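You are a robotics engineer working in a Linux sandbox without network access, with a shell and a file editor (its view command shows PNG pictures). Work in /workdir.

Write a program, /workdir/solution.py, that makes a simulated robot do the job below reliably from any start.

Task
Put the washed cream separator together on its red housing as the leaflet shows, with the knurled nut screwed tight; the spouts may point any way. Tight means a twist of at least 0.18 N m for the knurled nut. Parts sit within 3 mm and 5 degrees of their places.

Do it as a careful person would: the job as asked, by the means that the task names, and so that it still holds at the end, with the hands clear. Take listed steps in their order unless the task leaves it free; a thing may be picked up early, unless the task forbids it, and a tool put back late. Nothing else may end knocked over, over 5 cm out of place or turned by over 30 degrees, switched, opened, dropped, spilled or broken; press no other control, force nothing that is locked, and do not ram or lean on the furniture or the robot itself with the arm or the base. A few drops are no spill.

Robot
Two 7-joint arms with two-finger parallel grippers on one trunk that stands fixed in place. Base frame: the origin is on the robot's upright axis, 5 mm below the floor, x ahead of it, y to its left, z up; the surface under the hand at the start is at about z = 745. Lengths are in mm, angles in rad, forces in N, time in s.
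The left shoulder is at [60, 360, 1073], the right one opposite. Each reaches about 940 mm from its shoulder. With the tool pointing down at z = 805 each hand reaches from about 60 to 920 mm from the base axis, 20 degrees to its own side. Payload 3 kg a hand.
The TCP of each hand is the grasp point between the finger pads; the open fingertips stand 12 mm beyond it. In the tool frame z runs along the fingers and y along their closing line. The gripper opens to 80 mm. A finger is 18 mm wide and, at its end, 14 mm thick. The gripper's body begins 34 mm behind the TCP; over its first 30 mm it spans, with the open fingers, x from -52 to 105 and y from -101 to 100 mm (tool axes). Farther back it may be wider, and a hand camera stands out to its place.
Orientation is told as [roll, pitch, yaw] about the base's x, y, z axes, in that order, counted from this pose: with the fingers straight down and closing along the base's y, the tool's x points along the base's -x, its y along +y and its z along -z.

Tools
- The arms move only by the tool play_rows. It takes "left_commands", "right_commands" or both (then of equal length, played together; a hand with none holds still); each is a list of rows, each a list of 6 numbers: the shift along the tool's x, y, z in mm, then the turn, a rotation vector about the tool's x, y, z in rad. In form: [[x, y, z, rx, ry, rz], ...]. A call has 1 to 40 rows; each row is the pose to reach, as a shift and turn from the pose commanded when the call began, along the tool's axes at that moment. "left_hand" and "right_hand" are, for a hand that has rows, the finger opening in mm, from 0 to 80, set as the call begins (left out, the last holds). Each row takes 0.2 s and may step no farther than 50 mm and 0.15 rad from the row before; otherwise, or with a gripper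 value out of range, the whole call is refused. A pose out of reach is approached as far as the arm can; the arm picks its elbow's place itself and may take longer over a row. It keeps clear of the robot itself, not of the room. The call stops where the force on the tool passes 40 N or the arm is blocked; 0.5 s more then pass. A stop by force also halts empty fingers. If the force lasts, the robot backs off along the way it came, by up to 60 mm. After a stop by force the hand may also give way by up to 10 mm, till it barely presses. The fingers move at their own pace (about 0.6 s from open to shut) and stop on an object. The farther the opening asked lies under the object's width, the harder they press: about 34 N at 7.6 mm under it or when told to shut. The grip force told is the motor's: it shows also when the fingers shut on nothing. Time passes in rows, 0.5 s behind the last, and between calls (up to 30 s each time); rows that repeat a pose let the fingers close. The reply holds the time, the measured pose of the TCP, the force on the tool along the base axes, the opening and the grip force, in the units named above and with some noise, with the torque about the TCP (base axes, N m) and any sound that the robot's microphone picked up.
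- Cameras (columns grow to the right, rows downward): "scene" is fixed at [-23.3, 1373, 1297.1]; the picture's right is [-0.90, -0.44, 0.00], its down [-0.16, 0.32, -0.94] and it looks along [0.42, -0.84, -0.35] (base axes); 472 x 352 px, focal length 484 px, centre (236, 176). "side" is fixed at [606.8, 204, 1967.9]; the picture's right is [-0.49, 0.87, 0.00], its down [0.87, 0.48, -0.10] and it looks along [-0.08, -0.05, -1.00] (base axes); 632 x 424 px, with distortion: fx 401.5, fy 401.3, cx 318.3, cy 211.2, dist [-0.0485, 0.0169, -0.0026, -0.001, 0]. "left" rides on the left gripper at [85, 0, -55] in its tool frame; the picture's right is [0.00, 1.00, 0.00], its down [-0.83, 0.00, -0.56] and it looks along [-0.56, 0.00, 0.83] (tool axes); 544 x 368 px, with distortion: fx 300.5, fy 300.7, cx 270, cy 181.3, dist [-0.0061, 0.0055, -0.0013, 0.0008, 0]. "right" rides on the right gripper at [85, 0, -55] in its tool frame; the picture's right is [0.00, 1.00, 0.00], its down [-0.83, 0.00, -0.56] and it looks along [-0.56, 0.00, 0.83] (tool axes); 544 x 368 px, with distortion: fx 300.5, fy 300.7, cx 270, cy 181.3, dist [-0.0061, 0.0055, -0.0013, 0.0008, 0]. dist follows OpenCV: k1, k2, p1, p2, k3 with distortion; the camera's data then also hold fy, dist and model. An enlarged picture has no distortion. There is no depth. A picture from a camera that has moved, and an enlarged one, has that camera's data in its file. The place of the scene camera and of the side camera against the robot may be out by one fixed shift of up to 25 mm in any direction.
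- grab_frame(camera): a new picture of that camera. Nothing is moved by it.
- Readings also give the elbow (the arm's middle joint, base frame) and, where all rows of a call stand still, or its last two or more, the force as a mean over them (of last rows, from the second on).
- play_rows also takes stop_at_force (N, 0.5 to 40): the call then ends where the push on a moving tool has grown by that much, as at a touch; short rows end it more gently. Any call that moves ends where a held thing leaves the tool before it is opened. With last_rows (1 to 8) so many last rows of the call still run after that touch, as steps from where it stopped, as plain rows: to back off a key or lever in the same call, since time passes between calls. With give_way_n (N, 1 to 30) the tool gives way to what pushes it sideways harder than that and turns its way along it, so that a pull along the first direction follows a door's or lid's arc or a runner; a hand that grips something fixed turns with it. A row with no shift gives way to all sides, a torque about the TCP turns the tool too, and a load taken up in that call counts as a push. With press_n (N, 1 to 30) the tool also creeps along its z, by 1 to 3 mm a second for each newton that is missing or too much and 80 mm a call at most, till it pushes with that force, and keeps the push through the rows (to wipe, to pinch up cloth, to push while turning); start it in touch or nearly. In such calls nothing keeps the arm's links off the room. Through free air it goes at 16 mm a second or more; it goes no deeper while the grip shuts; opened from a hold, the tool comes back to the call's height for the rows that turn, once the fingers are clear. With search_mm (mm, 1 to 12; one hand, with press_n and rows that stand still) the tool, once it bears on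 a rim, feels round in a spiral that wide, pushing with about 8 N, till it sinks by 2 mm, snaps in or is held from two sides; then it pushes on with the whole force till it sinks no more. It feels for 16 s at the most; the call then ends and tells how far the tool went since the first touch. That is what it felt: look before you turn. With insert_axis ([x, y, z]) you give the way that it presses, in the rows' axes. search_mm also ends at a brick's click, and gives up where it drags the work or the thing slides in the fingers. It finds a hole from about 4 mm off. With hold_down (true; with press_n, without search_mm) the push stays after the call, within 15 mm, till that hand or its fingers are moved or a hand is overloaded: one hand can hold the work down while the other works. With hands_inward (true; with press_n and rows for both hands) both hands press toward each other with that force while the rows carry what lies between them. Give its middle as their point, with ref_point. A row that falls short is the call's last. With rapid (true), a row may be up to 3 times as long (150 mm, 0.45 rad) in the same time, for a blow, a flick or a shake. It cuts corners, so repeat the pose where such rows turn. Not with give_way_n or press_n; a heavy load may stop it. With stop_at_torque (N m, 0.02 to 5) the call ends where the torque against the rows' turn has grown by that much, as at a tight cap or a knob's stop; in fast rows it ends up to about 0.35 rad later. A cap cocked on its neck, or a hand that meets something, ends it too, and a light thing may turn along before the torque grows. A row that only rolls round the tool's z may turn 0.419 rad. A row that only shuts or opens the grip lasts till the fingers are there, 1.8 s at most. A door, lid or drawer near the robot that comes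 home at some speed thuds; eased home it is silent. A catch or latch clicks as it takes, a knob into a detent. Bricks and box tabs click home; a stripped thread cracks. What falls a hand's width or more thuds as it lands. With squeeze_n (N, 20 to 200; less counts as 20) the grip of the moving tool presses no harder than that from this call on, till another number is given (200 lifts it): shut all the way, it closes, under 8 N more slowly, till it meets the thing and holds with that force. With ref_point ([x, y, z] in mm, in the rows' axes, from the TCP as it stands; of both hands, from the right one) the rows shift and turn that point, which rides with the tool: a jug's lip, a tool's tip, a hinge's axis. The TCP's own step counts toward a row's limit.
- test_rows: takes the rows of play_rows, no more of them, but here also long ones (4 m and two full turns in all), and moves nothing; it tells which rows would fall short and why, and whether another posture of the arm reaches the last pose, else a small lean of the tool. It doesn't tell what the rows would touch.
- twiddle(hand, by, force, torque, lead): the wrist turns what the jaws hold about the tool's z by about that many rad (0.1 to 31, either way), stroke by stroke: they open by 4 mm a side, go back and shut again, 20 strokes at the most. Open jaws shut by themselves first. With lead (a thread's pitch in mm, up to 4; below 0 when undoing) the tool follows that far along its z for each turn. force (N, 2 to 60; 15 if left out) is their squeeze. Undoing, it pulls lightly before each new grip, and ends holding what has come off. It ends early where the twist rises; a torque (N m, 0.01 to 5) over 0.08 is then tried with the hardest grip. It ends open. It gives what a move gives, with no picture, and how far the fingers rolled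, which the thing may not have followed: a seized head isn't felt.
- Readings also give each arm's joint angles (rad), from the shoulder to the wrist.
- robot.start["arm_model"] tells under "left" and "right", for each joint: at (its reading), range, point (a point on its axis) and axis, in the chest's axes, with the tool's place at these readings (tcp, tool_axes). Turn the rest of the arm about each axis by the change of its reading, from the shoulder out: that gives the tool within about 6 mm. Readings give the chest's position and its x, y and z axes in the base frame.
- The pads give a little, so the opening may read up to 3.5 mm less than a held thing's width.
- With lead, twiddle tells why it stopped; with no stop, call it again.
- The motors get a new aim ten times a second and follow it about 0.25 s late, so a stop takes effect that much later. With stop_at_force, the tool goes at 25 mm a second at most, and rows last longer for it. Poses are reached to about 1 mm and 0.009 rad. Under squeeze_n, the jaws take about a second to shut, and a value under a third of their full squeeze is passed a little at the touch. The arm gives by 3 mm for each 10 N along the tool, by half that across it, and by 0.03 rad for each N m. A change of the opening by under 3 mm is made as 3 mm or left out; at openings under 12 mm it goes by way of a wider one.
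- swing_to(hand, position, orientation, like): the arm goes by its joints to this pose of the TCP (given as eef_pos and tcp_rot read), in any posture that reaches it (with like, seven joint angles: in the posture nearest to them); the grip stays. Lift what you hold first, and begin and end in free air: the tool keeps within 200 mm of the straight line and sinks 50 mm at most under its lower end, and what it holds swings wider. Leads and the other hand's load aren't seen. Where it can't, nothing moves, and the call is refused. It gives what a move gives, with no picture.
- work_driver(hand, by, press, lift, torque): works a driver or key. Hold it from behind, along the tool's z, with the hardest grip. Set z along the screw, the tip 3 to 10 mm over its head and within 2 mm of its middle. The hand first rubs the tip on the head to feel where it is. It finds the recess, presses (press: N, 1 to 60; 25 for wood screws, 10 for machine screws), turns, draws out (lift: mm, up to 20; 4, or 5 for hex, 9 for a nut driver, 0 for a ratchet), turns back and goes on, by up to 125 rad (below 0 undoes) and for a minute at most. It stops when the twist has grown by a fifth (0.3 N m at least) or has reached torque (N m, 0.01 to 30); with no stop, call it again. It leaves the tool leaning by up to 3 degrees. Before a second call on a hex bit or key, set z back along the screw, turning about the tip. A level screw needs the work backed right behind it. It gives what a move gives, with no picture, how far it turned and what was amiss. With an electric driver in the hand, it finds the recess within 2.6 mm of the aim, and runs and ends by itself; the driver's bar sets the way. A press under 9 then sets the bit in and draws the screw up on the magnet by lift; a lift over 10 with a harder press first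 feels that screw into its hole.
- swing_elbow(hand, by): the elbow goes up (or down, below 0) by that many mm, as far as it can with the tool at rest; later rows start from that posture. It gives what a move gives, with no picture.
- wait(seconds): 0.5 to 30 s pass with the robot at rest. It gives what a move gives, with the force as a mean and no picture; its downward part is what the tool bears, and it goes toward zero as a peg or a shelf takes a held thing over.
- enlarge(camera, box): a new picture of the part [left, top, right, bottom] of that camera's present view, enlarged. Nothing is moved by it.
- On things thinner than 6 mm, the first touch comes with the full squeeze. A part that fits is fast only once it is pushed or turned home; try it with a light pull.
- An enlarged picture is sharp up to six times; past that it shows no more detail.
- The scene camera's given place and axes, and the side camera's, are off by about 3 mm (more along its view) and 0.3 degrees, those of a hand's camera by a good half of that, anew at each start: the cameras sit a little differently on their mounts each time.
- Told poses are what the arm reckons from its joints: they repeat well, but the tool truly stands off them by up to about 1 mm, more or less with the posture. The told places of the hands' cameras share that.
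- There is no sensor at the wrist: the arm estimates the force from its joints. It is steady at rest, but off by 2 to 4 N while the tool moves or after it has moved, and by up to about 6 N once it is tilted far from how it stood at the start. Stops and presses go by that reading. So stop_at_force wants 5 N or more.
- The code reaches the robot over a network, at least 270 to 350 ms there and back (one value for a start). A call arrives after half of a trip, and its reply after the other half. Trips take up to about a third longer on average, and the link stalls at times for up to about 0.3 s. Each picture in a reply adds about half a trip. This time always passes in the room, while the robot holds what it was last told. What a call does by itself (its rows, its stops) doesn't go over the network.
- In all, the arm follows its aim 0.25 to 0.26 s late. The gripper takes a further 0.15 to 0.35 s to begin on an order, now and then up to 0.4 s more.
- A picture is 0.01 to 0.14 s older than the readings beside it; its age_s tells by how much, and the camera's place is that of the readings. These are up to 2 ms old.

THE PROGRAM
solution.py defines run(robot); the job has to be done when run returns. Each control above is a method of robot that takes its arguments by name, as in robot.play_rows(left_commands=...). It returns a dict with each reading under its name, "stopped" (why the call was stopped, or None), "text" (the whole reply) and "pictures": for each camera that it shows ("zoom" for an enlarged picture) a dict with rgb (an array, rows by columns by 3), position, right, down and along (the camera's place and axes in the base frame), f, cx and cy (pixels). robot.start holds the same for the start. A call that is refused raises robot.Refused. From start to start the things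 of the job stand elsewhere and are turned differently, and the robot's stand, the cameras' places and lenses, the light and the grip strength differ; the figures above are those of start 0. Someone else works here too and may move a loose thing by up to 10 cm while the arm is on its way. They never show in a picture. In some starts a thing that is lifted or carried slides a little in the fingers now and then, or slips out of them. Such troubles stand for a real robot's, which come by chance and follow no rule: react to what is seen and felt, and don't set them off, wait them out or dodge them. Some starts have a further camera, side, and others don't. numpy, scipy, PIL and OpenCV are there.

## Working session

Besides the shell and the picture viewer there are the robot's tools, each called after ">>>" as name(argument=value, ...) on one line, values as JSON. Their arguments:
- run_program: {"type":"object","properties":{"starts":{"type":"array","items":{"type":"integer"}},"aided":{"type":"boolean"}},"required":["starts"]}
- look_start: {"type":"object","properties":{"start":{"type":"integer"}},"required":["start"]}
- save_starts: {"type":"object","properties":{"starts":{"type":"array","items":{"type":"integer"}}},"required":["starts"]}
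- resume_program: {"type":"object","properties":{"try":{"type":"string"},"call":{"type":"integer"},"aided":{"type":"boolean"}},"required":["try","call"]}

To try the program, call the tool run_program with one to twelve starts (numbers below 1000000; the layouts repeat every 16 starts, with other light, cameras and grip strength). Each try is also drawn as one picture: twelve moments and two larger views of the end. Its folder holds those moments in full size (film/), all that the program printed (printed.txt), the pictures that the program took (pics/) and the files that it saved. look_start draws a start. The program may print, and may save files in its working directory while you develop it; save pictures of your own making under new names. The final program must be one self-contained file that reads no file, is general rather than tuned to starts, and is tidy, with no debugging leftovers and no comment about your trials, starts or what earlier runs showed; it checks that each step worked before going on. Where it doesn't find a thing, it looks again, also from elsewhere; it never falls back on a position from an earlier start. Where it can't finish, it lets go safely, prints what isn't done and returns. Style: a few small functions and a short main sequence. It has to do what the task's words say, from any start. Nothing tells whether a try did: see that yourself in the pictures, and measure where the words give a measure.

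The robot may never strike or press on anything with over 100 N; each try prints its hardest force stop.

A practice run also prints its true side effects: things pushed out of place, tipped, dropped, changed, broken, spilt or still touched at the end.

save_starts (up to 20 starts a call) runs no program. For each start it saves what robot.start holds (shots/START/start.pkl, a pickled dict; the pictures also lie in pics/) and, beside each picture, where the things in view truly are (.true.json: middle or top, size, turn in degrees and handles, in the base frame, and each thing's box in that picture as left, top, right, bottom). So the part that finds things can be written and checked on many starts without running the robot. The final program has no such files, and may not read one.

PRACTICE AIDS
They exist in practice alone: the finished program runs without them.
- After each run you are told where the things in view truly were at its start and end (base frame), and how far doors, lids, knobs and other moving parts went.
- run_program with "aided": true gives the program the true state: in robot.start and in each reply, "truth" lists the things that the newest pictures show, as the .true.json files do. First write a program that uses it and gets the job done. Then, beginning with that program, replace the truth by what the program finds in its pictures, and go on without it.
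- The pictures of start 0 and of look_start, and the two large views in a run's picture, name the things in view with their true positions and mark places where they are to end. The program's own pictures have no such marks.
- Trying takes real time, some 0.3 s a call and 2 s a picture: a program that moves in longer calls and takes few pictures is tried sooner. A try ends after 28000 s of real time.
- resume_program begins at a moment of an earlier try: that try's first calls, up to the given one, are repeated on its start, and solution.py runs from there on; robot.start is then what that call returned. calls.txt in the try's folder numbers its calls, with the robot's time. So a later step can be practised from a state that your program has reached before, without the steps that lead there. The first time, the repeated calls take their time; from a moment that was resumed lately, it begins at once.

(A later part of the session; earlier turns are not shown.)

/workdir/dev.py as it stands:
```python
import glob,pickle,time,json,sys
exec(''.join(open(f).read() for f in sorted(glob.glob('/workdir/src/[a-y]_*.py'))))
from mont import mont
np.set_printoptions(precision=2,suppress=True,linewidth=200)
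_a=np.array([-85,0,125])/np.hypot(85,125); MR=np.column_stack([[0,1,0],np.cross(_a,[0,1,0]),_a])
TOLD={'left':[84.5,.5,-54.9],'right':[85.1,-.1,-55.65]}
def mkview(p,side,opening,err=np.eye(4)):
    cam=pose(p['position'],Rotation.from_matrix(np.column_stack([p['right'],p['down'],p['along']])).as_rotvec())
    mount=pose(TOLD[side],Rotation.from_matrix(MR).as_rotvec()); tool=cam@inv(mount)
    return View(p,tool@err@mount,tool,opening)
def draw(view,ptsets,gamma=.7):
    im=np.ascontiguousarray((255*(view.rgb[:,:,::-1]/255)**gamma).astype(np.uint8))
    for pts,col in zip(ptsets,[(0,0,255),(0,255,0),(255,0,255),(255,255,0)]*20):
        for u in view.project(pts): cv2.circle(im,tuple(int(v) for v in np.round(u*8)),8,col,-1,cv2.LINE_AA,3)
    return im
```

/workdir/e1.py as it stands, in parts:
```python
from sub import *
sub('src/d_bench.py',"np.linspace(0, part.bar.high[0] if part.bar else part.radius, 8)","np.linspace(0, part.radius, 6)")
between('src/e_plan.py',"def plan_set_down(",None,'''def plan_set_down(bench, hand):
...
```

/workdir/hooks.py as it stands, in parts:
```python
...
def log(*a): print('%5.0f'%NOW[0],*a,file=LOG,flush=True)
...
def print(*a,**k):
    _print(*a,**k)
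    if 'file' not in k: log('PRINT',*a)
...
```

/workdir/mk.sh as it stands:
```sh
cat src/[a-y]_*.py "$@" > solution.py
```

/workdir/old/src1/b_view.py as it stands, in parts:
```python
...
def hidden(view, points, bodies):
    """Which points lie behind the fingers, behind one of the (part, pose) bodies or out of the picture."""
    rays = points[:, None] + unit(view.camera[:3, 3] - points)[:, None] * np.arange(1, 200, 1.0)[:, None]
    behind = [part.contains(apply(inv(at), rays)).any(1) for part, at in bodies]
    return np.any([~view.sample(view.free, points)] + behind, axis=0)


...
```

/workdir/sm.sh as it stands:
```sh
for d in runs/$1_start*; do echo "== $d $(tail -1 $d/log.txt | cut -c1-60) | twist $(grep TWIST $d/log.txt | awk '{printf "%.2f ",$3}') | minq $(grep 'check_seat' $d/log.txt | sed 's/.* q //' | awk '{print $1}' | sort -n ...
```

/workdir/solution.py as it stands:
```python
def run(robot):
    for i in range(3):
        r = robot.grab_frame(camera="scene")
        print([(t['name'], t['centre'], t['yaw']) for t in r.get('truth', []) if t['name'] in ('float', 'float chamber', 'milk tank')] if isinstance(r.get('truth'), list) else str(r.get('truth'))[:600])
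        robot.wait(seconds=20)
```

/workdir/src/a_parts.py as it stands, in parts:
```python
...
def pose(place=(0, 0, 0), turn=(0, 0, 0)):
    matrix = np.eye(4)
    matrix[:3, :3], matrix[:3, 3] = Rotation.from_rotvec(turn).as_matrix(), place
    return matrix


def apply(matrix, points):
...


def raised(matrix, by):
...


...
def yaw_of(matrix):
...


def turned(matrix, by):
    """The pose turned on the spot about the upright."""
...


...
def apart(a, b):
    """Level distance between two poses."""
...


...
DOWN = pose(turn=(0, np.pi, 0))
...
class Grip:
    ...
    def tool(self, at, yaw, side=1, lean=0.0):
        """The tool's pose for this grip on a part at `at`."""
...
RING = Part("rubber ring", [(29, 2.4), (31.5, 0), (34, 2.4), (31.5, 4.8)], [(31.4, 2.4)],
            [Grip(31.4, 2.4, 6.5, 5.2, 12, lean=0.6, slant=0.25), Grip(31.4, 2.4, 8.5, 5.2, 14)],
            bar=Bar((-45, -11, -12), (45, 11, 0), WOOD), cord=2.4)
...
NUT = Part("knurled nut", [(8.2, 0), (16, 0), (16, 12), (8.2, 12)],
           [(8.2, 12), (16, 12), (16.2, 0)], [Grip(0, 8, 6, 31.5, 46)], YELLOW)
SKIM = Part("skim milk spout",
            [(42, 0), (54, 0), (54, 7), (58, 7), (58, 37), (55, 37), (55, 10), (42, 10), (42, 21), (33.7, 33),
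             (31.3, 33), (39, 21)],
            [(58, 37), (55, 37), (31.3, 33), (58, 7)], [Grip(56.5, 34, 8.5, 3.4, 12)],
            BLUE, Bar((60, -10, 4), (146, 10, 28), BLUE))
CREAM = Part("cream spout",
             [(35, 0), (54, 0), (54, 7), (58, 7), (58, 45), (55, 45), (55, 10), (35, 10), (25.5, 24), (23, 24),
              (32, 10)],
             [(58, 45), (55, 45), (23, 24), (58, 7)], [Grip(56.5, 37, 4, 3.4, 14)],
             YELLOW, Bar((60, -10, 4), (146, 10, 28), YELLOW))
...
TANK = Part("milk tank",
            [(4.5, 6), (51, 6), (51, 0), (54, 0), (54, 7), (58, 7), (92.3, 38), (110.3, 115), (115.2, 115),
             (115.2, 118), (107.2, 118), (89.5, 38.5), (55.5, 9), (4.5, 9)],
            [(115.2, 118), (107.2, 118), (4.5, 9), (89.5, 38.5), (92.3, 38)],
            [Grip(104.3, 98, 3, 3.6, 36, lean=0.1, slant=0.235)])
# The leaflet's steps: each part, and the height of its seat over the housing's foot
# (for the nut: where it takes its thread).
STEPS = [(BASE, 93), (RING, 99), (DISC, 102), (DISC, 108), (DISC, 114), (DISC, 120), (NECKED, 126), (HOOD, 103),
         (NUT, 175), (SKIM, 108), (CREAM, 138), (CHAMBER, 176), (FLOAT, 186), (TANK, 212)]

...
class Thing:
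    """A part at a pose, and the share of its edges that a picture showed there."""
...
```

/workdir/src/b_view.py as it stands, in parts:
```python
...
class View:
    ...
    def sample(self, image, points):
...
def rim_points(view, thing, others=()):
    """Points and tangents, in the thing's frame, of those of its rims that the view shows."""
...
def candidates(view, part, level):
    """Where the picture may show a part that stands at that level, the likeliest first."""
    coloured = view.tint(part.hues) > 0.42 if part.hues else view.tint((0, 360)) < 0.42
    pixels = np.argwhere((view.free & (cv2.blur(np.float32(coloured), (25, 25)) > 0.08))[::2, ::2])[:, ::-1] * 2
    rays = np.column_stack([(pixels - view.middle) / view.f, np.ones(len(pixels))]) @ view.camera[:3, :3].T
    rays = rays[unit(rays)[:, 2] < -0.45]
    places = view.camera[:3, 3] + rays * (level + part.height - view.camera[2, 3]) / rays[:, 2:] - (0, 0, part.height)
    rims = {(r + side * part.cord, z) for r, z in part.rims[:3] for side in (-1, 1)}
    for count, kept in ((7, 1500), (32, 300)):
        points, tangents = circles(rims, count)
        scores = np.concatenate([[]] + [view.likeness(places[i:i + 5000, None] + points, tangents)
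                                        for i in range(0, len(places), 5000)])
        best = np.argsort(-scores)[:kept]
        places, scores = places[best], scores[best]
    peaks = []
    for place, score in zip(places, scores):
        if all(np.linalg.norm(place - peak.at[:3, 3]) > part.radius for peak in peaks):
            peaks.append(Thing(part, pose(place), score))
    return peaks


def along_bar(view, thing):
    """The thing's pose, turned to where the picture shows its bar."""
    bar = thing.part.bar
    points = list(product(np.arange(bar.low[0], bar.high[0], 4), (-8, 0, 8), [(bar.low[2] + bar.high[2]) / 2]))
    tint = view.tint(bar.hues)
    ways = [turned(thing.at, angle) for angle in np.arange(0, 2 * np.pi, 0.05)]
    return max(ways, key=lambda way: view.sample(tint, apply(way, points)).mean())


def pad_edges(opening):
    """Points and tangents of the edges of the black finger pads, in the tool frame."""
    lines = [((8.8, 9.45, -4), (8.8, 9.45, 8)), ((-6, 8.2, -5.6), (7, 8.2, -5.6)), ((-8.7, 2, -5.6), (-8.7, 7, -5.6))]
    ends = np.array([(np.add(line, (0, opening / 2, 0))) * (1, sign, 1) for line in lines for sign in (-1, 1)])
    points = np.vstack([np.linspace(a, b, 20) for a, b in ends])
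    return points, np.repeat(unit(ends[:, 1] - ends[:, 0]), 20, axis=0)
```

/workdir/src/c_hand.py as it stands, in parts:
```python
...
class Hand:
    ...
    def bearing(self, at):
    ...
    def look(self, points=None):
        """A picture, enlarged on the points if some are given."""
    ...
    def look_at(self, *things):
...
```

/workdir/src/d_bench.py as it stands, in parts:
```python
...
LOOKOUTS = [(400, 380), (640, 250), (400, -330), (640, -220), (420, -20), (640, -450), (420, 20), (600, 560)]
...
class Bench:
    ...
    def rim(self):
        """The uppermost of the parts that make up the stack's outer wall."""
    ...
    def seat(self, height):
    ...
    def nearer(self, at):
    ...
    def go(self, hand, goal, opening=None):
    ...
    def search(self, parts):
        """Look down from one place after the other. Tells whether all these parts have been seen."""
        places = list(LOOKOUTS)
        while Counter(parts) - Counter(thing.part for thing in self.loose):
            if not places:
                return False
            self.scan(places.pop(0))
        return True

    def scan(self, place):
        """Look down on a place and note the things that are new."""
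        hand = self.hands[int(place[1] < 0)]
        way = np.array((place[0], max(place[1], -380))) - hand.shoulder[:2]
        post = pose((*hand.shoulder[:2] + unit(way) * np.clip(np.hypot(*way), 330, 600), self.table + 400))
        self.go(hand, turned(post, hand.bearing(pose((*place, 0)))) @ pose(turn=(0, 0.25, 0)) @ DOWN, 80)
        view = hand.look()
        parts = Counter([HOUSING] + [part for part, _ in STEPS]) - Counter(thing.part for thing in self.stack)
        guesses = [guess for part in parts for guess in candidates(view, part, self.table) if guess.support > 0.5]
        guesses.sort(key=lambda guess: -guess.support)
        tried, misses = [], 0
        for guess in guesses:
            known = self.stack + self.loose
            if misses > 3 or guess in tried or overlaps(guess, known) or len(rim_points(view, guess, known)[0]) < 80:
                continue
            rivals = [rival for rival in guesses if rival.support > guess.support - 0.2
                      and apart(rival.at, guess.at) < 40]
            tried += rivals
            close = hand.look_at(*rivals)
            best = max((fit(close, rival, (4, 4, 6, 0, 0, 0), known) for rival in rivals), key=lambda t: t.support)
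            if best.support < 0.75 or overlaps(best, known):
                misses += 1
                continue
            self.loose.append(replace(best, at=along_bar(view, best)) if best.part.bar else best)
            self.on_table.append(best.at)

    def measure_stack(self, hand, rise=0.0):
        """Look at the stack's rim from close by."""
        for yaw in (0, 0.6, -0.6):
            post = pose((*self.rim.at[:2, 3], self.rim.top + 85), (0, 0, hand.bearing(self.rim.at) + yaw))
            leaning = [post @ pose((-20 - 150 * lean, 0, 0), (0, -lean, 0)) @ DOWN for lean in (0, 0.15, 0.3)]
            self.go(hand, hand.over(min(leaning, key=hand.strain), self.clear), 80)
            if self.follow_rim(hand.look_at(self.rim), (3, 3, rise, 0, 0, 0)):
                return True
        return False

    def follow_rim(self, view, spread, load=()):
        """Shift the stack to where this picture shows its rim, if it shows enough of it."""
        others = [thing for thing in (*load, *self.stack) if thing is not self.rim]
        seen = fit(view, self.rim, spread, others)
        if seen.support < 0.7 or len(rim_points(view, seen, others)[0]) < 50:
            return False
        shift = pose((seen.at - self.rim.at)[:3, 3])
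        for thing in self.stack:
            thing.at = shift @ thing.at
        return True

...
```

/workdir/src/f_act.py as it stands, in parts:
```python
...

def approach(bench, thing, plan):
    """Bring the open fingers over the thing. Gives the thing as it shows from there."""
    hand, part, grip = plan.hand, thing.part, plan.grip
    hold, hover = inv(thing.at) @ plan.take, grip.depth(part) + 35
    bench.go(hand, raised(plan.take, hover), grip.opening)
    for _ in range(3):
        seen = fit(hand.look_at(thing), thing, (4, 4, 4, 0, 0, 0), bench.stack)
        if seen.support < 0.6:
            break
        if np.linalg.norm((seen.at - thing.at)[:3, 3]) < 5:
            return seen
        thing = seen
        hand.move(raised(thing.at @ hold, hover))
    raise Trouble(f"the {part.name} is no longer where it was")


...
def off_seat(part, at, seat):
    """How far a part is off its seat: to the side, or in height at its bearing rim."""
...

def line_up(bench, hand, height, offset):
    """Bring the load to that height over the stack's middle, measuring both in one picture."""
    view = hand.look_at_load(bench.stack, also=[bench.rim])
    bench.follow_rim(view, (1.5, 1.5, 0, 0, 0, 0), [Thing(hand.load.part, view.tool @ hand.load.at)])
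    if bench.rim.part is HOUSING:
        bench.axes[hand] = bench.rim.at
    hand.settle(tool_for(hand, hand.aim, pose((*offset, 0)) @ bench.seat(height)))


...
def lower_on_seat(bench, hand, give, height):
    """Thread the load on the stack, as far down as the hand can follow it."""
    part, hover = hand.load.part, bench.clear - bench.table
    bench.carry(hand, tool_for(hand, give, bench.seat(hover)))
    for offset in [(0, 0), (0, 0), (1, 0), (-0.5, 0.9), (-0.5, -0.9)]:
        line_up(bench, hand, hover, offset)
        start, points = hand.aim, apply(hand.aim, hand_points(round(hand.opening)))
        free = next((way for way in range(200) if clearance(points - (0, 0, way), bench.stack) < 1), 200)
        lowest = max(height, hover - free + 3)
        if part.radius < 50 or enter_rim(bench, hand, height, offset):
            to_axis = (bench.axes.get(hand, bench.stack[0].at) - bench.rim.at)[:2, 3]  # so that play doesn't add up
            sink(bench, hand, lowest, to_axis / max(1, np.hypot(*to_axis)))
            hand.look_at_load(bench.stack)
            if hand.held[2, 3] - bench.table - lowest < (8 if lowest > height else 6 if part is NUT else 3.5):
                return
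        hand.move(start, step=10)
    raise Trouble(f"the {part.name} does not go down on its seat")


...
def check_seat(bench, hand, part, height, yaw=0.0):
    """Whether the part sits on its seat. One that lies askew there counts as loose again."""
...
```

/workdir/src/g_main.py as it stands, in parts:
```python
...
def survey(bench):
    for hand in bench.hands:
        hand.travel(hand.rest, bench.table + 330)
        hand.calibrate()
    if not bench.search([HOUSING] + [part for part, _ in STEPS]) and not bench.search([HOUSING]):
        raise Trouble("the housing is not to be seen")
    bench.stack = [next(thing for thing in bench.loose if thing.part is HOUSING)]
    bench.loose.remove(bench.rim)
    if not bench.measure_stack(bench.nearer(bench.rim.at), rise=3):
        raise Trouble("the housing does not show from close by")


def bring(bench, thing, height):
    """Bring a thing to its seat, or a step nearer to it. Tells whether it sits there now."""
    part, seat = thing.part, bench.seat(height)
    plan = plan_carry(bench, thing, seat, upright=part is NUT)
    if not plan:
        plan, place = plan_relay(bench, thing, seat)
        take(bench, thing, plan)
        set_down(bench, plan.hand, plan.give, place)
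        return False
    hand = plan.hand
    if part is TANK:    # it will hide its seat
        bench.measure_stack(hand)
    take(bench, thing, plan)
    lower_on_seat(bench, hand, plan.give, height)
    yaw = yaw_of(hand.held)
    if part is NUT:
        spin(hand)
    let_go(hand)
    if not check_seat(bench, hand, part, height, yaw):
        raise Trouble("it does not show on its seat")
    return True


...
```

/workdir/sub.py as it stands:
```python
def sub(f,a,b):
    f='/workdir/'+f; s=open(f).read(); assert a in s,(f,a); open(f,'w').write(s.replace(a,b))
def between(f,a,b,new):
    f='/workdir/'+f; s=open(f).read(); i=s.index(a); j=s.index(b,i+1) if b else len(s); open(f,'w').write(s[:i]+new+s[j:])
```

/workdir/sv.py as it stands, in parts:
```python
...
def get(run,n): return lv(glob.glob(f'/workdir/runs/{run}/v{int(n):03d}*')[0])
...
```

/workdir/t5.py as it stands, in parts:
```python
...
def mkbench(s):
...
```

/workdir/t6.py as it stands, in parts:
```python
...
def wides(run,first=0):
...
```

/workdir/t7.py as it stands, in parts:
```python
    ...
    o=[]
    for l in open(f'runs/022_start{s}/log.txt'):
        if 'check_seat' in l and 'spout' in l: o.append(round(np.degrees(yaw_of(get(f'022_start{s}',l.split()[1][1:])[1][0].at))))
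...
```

View /workdir/pics/m1.png

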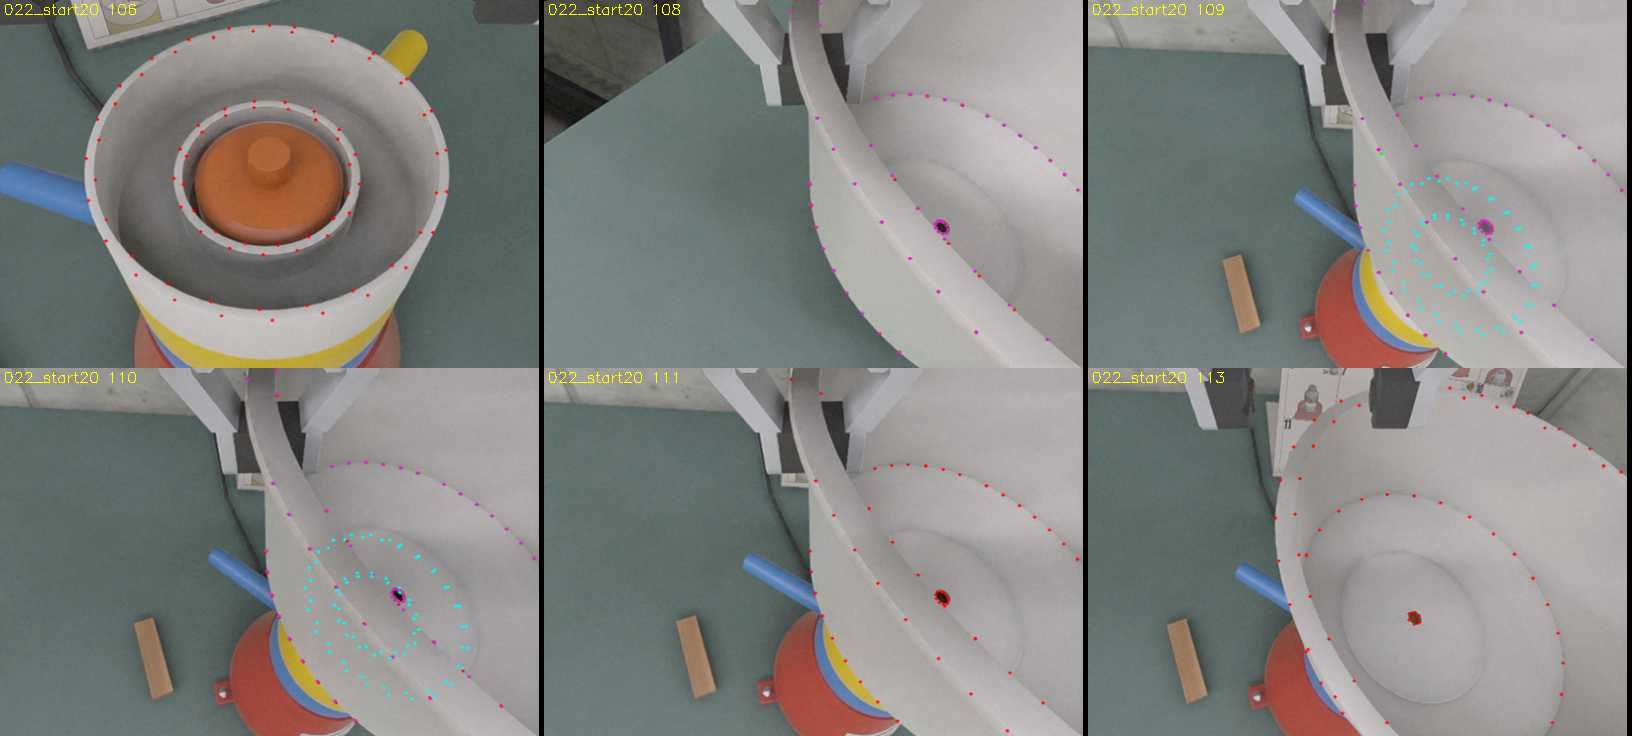

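```bash
cd /workdir && cat > t8.py <<'EOF'
from sv import *
from multiprocessing import Pool
def one(s):
    o=[]; r=f'022_start{s}'; side='?'
    for l in open(f'runs/{r}/log.txt'):
        if ' PLAN ' in l: side='L' if 'left' in l else 'R'
        if 'follow_rim' in l and 'q 0.0' not in l:
            v,b=get(r,l.split()[1][1:]); t=b[-1] if 'line_up' in l else b[0]; oth=b[:1] if 'line_up' in l else []
            f=fit(v,t,(1.5,1.5,1.5,0,0,0),oth)
            o.append(f"{side}{t.part.name.replace('float ','')[:2]}{(f.at-t.at)[2,3]:+.1f}"+('' if abs(f.support-t.support)<.03 else f"({f.support-t.support:+.2f})"))
    return f'{s} '+' '.join(o)
print('\n'.join(Pool(6).map(one,range(19,31))))
EOF
python t8.py
```

```text
19 ?ho-0.0(+0.97) Rho+0.1(+0.99) Lho-0.3(+0.76) Rho-0.2(+0.68) Rho-0.2(+0.68) Rho-0.2(+0.71) Rho-0.2(+0.71) Rho-0.1(+0.69) Lho-0.5(+0.59) Rho-0.0(+0.62) Rho-0.2(+0.78) Rho-0.0(+0.87) Rsk-0.2(+0.91) Rsk+1.0(+0.88) Rcr+0.2(+0.95) Rcr+1.1(+1.00) Rch+0.3(+0.94) Lch-0.6(+0.93)
20 ?ho-0.0(+0.97) Lho+1.1(+0.95) Lho+1.0(+0.73) Rho+0.2(+0.69) Rho+0.3(+0.70) Rho-0.0(+0.69) Rho+0.5(+0.69) Rho+0.4(+0.68) Lho+1.2(+0.70) Lho+0.5(+0.67) Lho+0.7(+0.61) Rho+0.3(+0.78) Rho+0.8(+0.97) Rsk+0.2(+0.91) Rsk+0.5(+0.87) Lcr+1.3(+0.96) Lcr+1.3(+0.94) Lch+0.7(+0.91) Lch+0.6(+0.86)
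21 ?ho+0.0(+0.98) Rho-0.1(+0.99) Lho+0.4(+0.70) Lho+0.4(+0.73) Rho-0.4(+0.70) Rho-0.3(+0.68) Rho-0.3(+0.70) Rho-0.4(+0.72) Lho+0.2(+0.69) Rho-0.3(+0.64) Rho+1.1(+0.76) Rho-0.5(+0.90) Rsk+0.3(+0.92) Rsk+2.2(+0.83) Lcr+0.7(+0.93) Lcr+0.8(+0.97) Lch+0.9(+0.93) Lch+0.4(+0.98)
22 ?ho-0.0(+0.99) Rho+0.0(+0.98) Lho-0.6(+0.72) Rho-0.0(+0.72) Rho-0.1(+0.73) Rho-0.2(+0.74) Rho+0.0(+0.71) Rho-0.4(+0.74) Lho-0.5(+0.70) Rho-0.2(+0.64) Rho-0.9(+0.75) Rho+0.7(+0.96) Rsk+0.3(+0.95) Rsk-0.7(+0.85) Lcr-1.0(+0.94) Lcr+0.1(+0.95) Lch-0.2(+0.92)
23 ?ho-0.0(+0.97) Rho-0.3(+0.97) Lho-0.4(+0.60) Rho-0.3(+0.69) Rho-0.3(+0.69) Rho-0.3(+0.69) Rho-0.5(+0.70) Rho-0.2(+0.71) Lho-0.5(+0.71) Rho-0.3(+0.63) Rho-0.6(+0.79) Rho+0.2(+0.97) Rsk-0.1(+0.93) Rsk+2.9(+0.85) Lcr-0.0(+0.88) Lcr+1.3(+1.00) Lch-0.1(+0.95) Lch-0.1(+0.96)
24 ?ho-0.0(+0.95) Lho+0.2(+0.97) Lho+0.1(+0.70) Lho+0.6(+0.73) Lho+0.1(+0.74) Rho-0.9(+0.70) Rho-0.7(+0.73) Lho+0.0(+0.72) Lho+0.6(+0.67) Lho+0.3(+0.63) Rho-0.2(+0.80) Rho-1.1(+0.90) Rsk-0.6(+0.96) Rsk-0.4(+0.81) Lcr+0.8(+0.93) Lcr+1.5(+1.00) Lch+0.1(+0.95) Lch-0.2(+0.92)
25 ?ho+0.0(+0.99) Lho+0.1(+0.95) Lho+0.1(+0.72) Lho+0.0(+0.69) Rho+0.1(+0.68) Rho-0.0(+0.68) Rho+0.2(+0.68) Rho+0.3(+0.68) Rho+0.2(+0.67) Lho+0.0(+0.67) Rho+0.0(+0.64) Rho+0.6(+0.77) Rho+0.2(+0.88) Rsk+0.5(+0.92) Rsk+2.2(+0.82) Lcr+0.2(+0.99) Lcr+0.9(+0.97) Lch+0.1(+0.94) Lch+0.1(+0.97)
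26 ?ho-0.0(+0.98) Rho-0.0(+0.98) Lho-0.8(+0.73) Lho-0.2(+0.75) Rho-0.1(+0.71) Rho-0.1(+0.72) Rho-0.4(+0.73) Rho-0.5(+0.71) Lho-0.1(+0.71) Rho+0.0(+0.63) Rho-0.4(+0.80) Rho+0.1(+1.00) Rsk-0.3(+0.91) Rsk+1.3(+0.81) Lcr+0.0(+0.99) Lcr-0.4(+0.97) Lch-0.1(+0.91) Lch+0.1(+0.94)
27 ?ho-0.0(+0.97) Lho+1.1(+0.98) Lho+0.8(+0.69) Lho+1.0(+0.73) Lho+0.2(+0.69) Lho+1.1(+0.72) Rho+0.2(+0.70) Rho+0.2(+0.71) Rho-0.1(+0.70) Lho+0.9(+0.69) Lho+0.4(+0.67) Lho+1.0(+0.69) Lho+0.6(+0.64) Rho+0.9(+0.74) Rho+0.9(+0.92) Rsk+0.9(+0.87) Rsk+2.8(+0.77) Lcr+1.7(+0.95) Lcr+2.0(+0.96) Lch+0.9(+0.88) Lch+0.9(+0.95)
28 ?ho+0.0(+0.98) Rho+0.5(+0.97) Lho+0.3(+0.72) Rho+0.1(+0.73) Rho+0.3(+0.71) Rho+0.4(+0.68) Rho+0.6(+0.69) Rho+0.1(+0.69) Lho+0.7(+0.70) Rho+0.0(+0.65) Rho+0.5(+0.56) Rho+0.5(+0.96) Rsk-0.7(+0.86) Rsk-0.7(+0.72) Lcr+0.0(+0.92) Rcr+1.1(+0.92) Rcr+1.6(+0.97) Lch+0.5(+0.94) Lch+0.6(+0.97)
29 ?ho+0.0(+0.97) Rho+0.1(+0.97) Lho-0.2(+0.72) Rho-0.1(+0.72) Rho-0.2(+0.68) Rho-0.1(+0.69) Rho-0.4(+0.71) Rho-0.4(+0.68) Lho-0.1(+0.69) Rho-0.1(+0.65) Rho+0.5(+0.76) Rho+0.0(+0.91) Rsk+0.1(+0.95) Rsk+1.3(+0.81) Lcr+0.4(+0.92) Lcr+0.7(+0.99) Lch+0.5(+0.89) Lch+0.3(+0.90)
30 ?ho-0.0(+0.96) Rho+0.0(+0.99) Rho-0.4(+0.69) Rho-0.0(+0.68) Rho-0.4(+0.68) Rho-0.2(+0.70) Rho+0.3(+0.68) Lho+0.4(+0.66) Lho+0.4(+0.67) Rho-0.3(+0.62) Rho-0.5(+0.76) Rho+0.5(+0.97) Rsk-0.8(+0.93) Rsk+0.4(+0.78) Rcr+0.7(+0.99) Rcr+0.9(+0.97) Lch+0.2(+0.98) Lch-0.1(+0.95)
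```

```bash
cd /workdir && cat > e2.py <<'EOF'
from sub import *
sub('src/b_view.py','''np.argwhere((view.free & (cv2.blur(np.float32(coloured), (25, 25)) > 0.08))[::2, ::2])[:, ::-1] * 2''','''np.argwhere(cv2.blur(np.float32(coloured), (25, 25))[::2, ::2] > 0.08)[:, ::-1] * 2''')
between('src/b_view.py','def along_bar','def pad_edges','''def along_bar(view, thing):
    """The thing, turned to where the picture shows its bar; None for a spout whose pipe is hidden."""
    bar = thing.part.bar
    if not bar:
        return thing
    points = list(product(np.arange(bar.low[0], bar.high[0], 4), (-8, 0, 8), [(bar.low[2] + bar.high[2]) / 2]))
    tint = view.tint(bar.hues)
    ways = [turned(thing.at, angle) for angle in np.arange(0, 2 * np.pi, 0.05)]
    best = max(ways, key=lambda way: view.sample(tint, apply(way, points)).mean())
    shown = np.mean(view.sample(tint, apply(best, points)) > 0.3)
    return replace(thing, at=best) if shown > 0.5 or thing.part is RING else None


''')
sub('src/d_bench.py','''            self.loose.append(replace(best, at=along_bar(view, best)) if best.part.bar else best)
            self.on_table.append(best.at)
''','''            elif best := along_bar(view, best):
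                self.loose.append(best)
                self.on_table.append(best.at)
''')
sub('src/d_bench.py','''                misses += 1
                continue
''','''                misses += 1
''')
sub('src/d_bench.py','places = list(LOOKOUTS)','places = LOOKOUTS + [(x + 50, y - 110) for x, y in LOOKOUTS]')
between('src/d_bench.py','    def measure_stack','    def follow_rim','''    def measure_stack(self, hand, *posts):
        """Look at the stack's rim from close by: from these poses first, then from over it."""
        for yaw in (0, 0.6, -0.6):
            over = pose((*self.rim.at[:2, 3], self.rim.top + 85), (0, 0, hand.bearing(self.rim.at) + yaw))
            leaning = [over @ pose((-20 - 150 * lean, 0, 0), (0, -lean, 0)) @ DOWN for lean in (0, 0.15, 0.3)]
            posts += (min(leaning, key=hand.strain),)
        for post in posts:
            self.go(hand, hand.over(post, self.clear), 80)
            if self.follow_rim(hand.look_at(self.rim), (3, 3, 3, 0, 0, 0)):
                return True
        return False

''')
sub('src/g_main.py','bench.measure_stack(bench.nearer(bench.rim.at), rise=3)','bench.measure_stack(bench.nearer(bench.rim.at))')
sub('src/g_main.py','''    if part is TANK:    # it will hide its seat
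        bench.measure_stack(hand)''','''    if part is TANK:    # it will hide its seat, so measure that now, from where the hand will be
        bench.measure_stack(hand, raised(plan.give, 10))''')
sub('src/f_act.py','def line_up(bench, hand, height, offset):','def line_up(bench, hand, height, offset, rise=0.0):')
sub('src/f_act.py','(1.5, 1.5, 0, 0, 0, 0), [Thing','(1.5, 1.5, rise, 0, 0, 0), [Thing')
sub('src/f_act.py','line_up(bench, hand, hover, offset)','line_up(bench, hand, hover, offset, rise=1)')
sub('src/f_act.py','''        lowest = max(height, hover - free + 3)
''','''        lowest = max(height + GAP, hover - free + 3)
''')
sub('src/f_act.py','(8 if lowest > height else 6 if part is NUT else 3.5)','(8 if lowest > height + GAP else 5.5 if part is NUT else 3)')
sub('src/f_act.py','''def approach(''','''GAP = 1.2   # mm left under a part as it is let go, so that it is never forced on its seat


def approach(''')
sub('src/a_parts.py','(NUT, 175)','(NUT, 174)')
sub('src/a_parts.py','where it takes its thread','where it has just taken its thread')
EOF
python e2.py && sh mk.sh hooks.py && cat > t7.py <<'EOF'
from t6 import *
from t5 import mkbench
from multiprocessing import Pool
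def one(s):
    o=[]; r=f'022_start{s}'
    ls=[l for l in open(f'runs/{r}/log.txt') if 'PLAN' in l and 'spout' in l]
    tab=float([l for l in open(f'runs/{r}/log.txt') if 'measure_stack' in l][0].split(']')[0].split()[-1])
    tr={t.part:np.degrees(yaw_of(t.at)) for t in mkbench(s%16).loose}
    for p,l in zip((SKIM,CREAM),ls):
        xy=[float(x) for x in l.split('[')[1].split(']')[0].split()]; o.append('| true %d:'%tr.get(p,999))
        for n,v in wides(r):
            if v.tool[2,3]<1100 or n>80: continue
            t=Thing(p,pose((*xy,tab)))
            if len(rim_points(v,t)[0])>=80 and any(apart(c.at,t.at)<15 and c.support>.5 for c in candidates(v,p,745)):
                a=along_bar(v,t); o.append('%d'%np.degrees(yaw_of(a.at)) if a else 'None')
    return f'{s} '+' '.join(o)
print('\n'.join(Pool(6).map(one,range(19,31))))
EOF
python t7.py
```

```text
19 | true -96: | true 86: 88
20 | true 1: 0 | true -98: -99
21 | true -91: -93 | true 19: 17
22 | true -92: None -93 -93 None -93 | true 91: 91 91 91
23 | true -92: None -93 | true -66: None
24 | true 15: None 17 | true 78: 77
25 | true -97: None -96 | true 83: 83
26 | true -81: -79 | true -112: None
27 | true -92: -93 -93 | true 166: 166
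28 | true 100: None | true 103: 105
29 | true -91: -90 | true 91: 91
30 | true -83: -84 | true 97: 97
```

```bash
cd /workdir && cat > e2.py <<'EOF'
from sub import *
between('src/f_act.py','def check_seat','# -----','''def check_seat(bench, hand, part, height, yaw=0.0):
    """Whether the part sits on its seat. One that lies askew there counts as loose again."""
    seated = Thing(part, turned(bench.seat(height), yaw))
    if part in (SKIM, CREAM):
        seated = along_bar(hand.look(), seated) or seated
    view = hand.look_at(seated, bench.rim)
    for lift, tilt in ((0, 0.02), (6, 0.12)):
        seen = fit(view, Thing(part, raised(seated.at, lift)), (2, 2, 2 + lift, tilt, tilt, 0), bench.stack)
        if seen.support > 0.65 and off_seat(part, seen.at, seated.at) < (5 if part is NUT else 2.8):
            seated.at[:2, 3] = seen.at[:2, 3]
            bench.stack.append(seated)
            return True
    if seen.support > 0.65 and seen.top > seated.top:
        bench.loose.insert(0, seen)
    return False


''')
EOF
python e2.py && sh mk.sh hooks.py && python -c "import ast;ast.parse(open('solution.py').read())" && sed -i 's/$(tail -1 $d\/log.txt | cut -c1-60)/$(grep PRINT $d\/log.txt | tail -1 | cut -c1-50)/' sm.sh
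```

```text
(no output)
```

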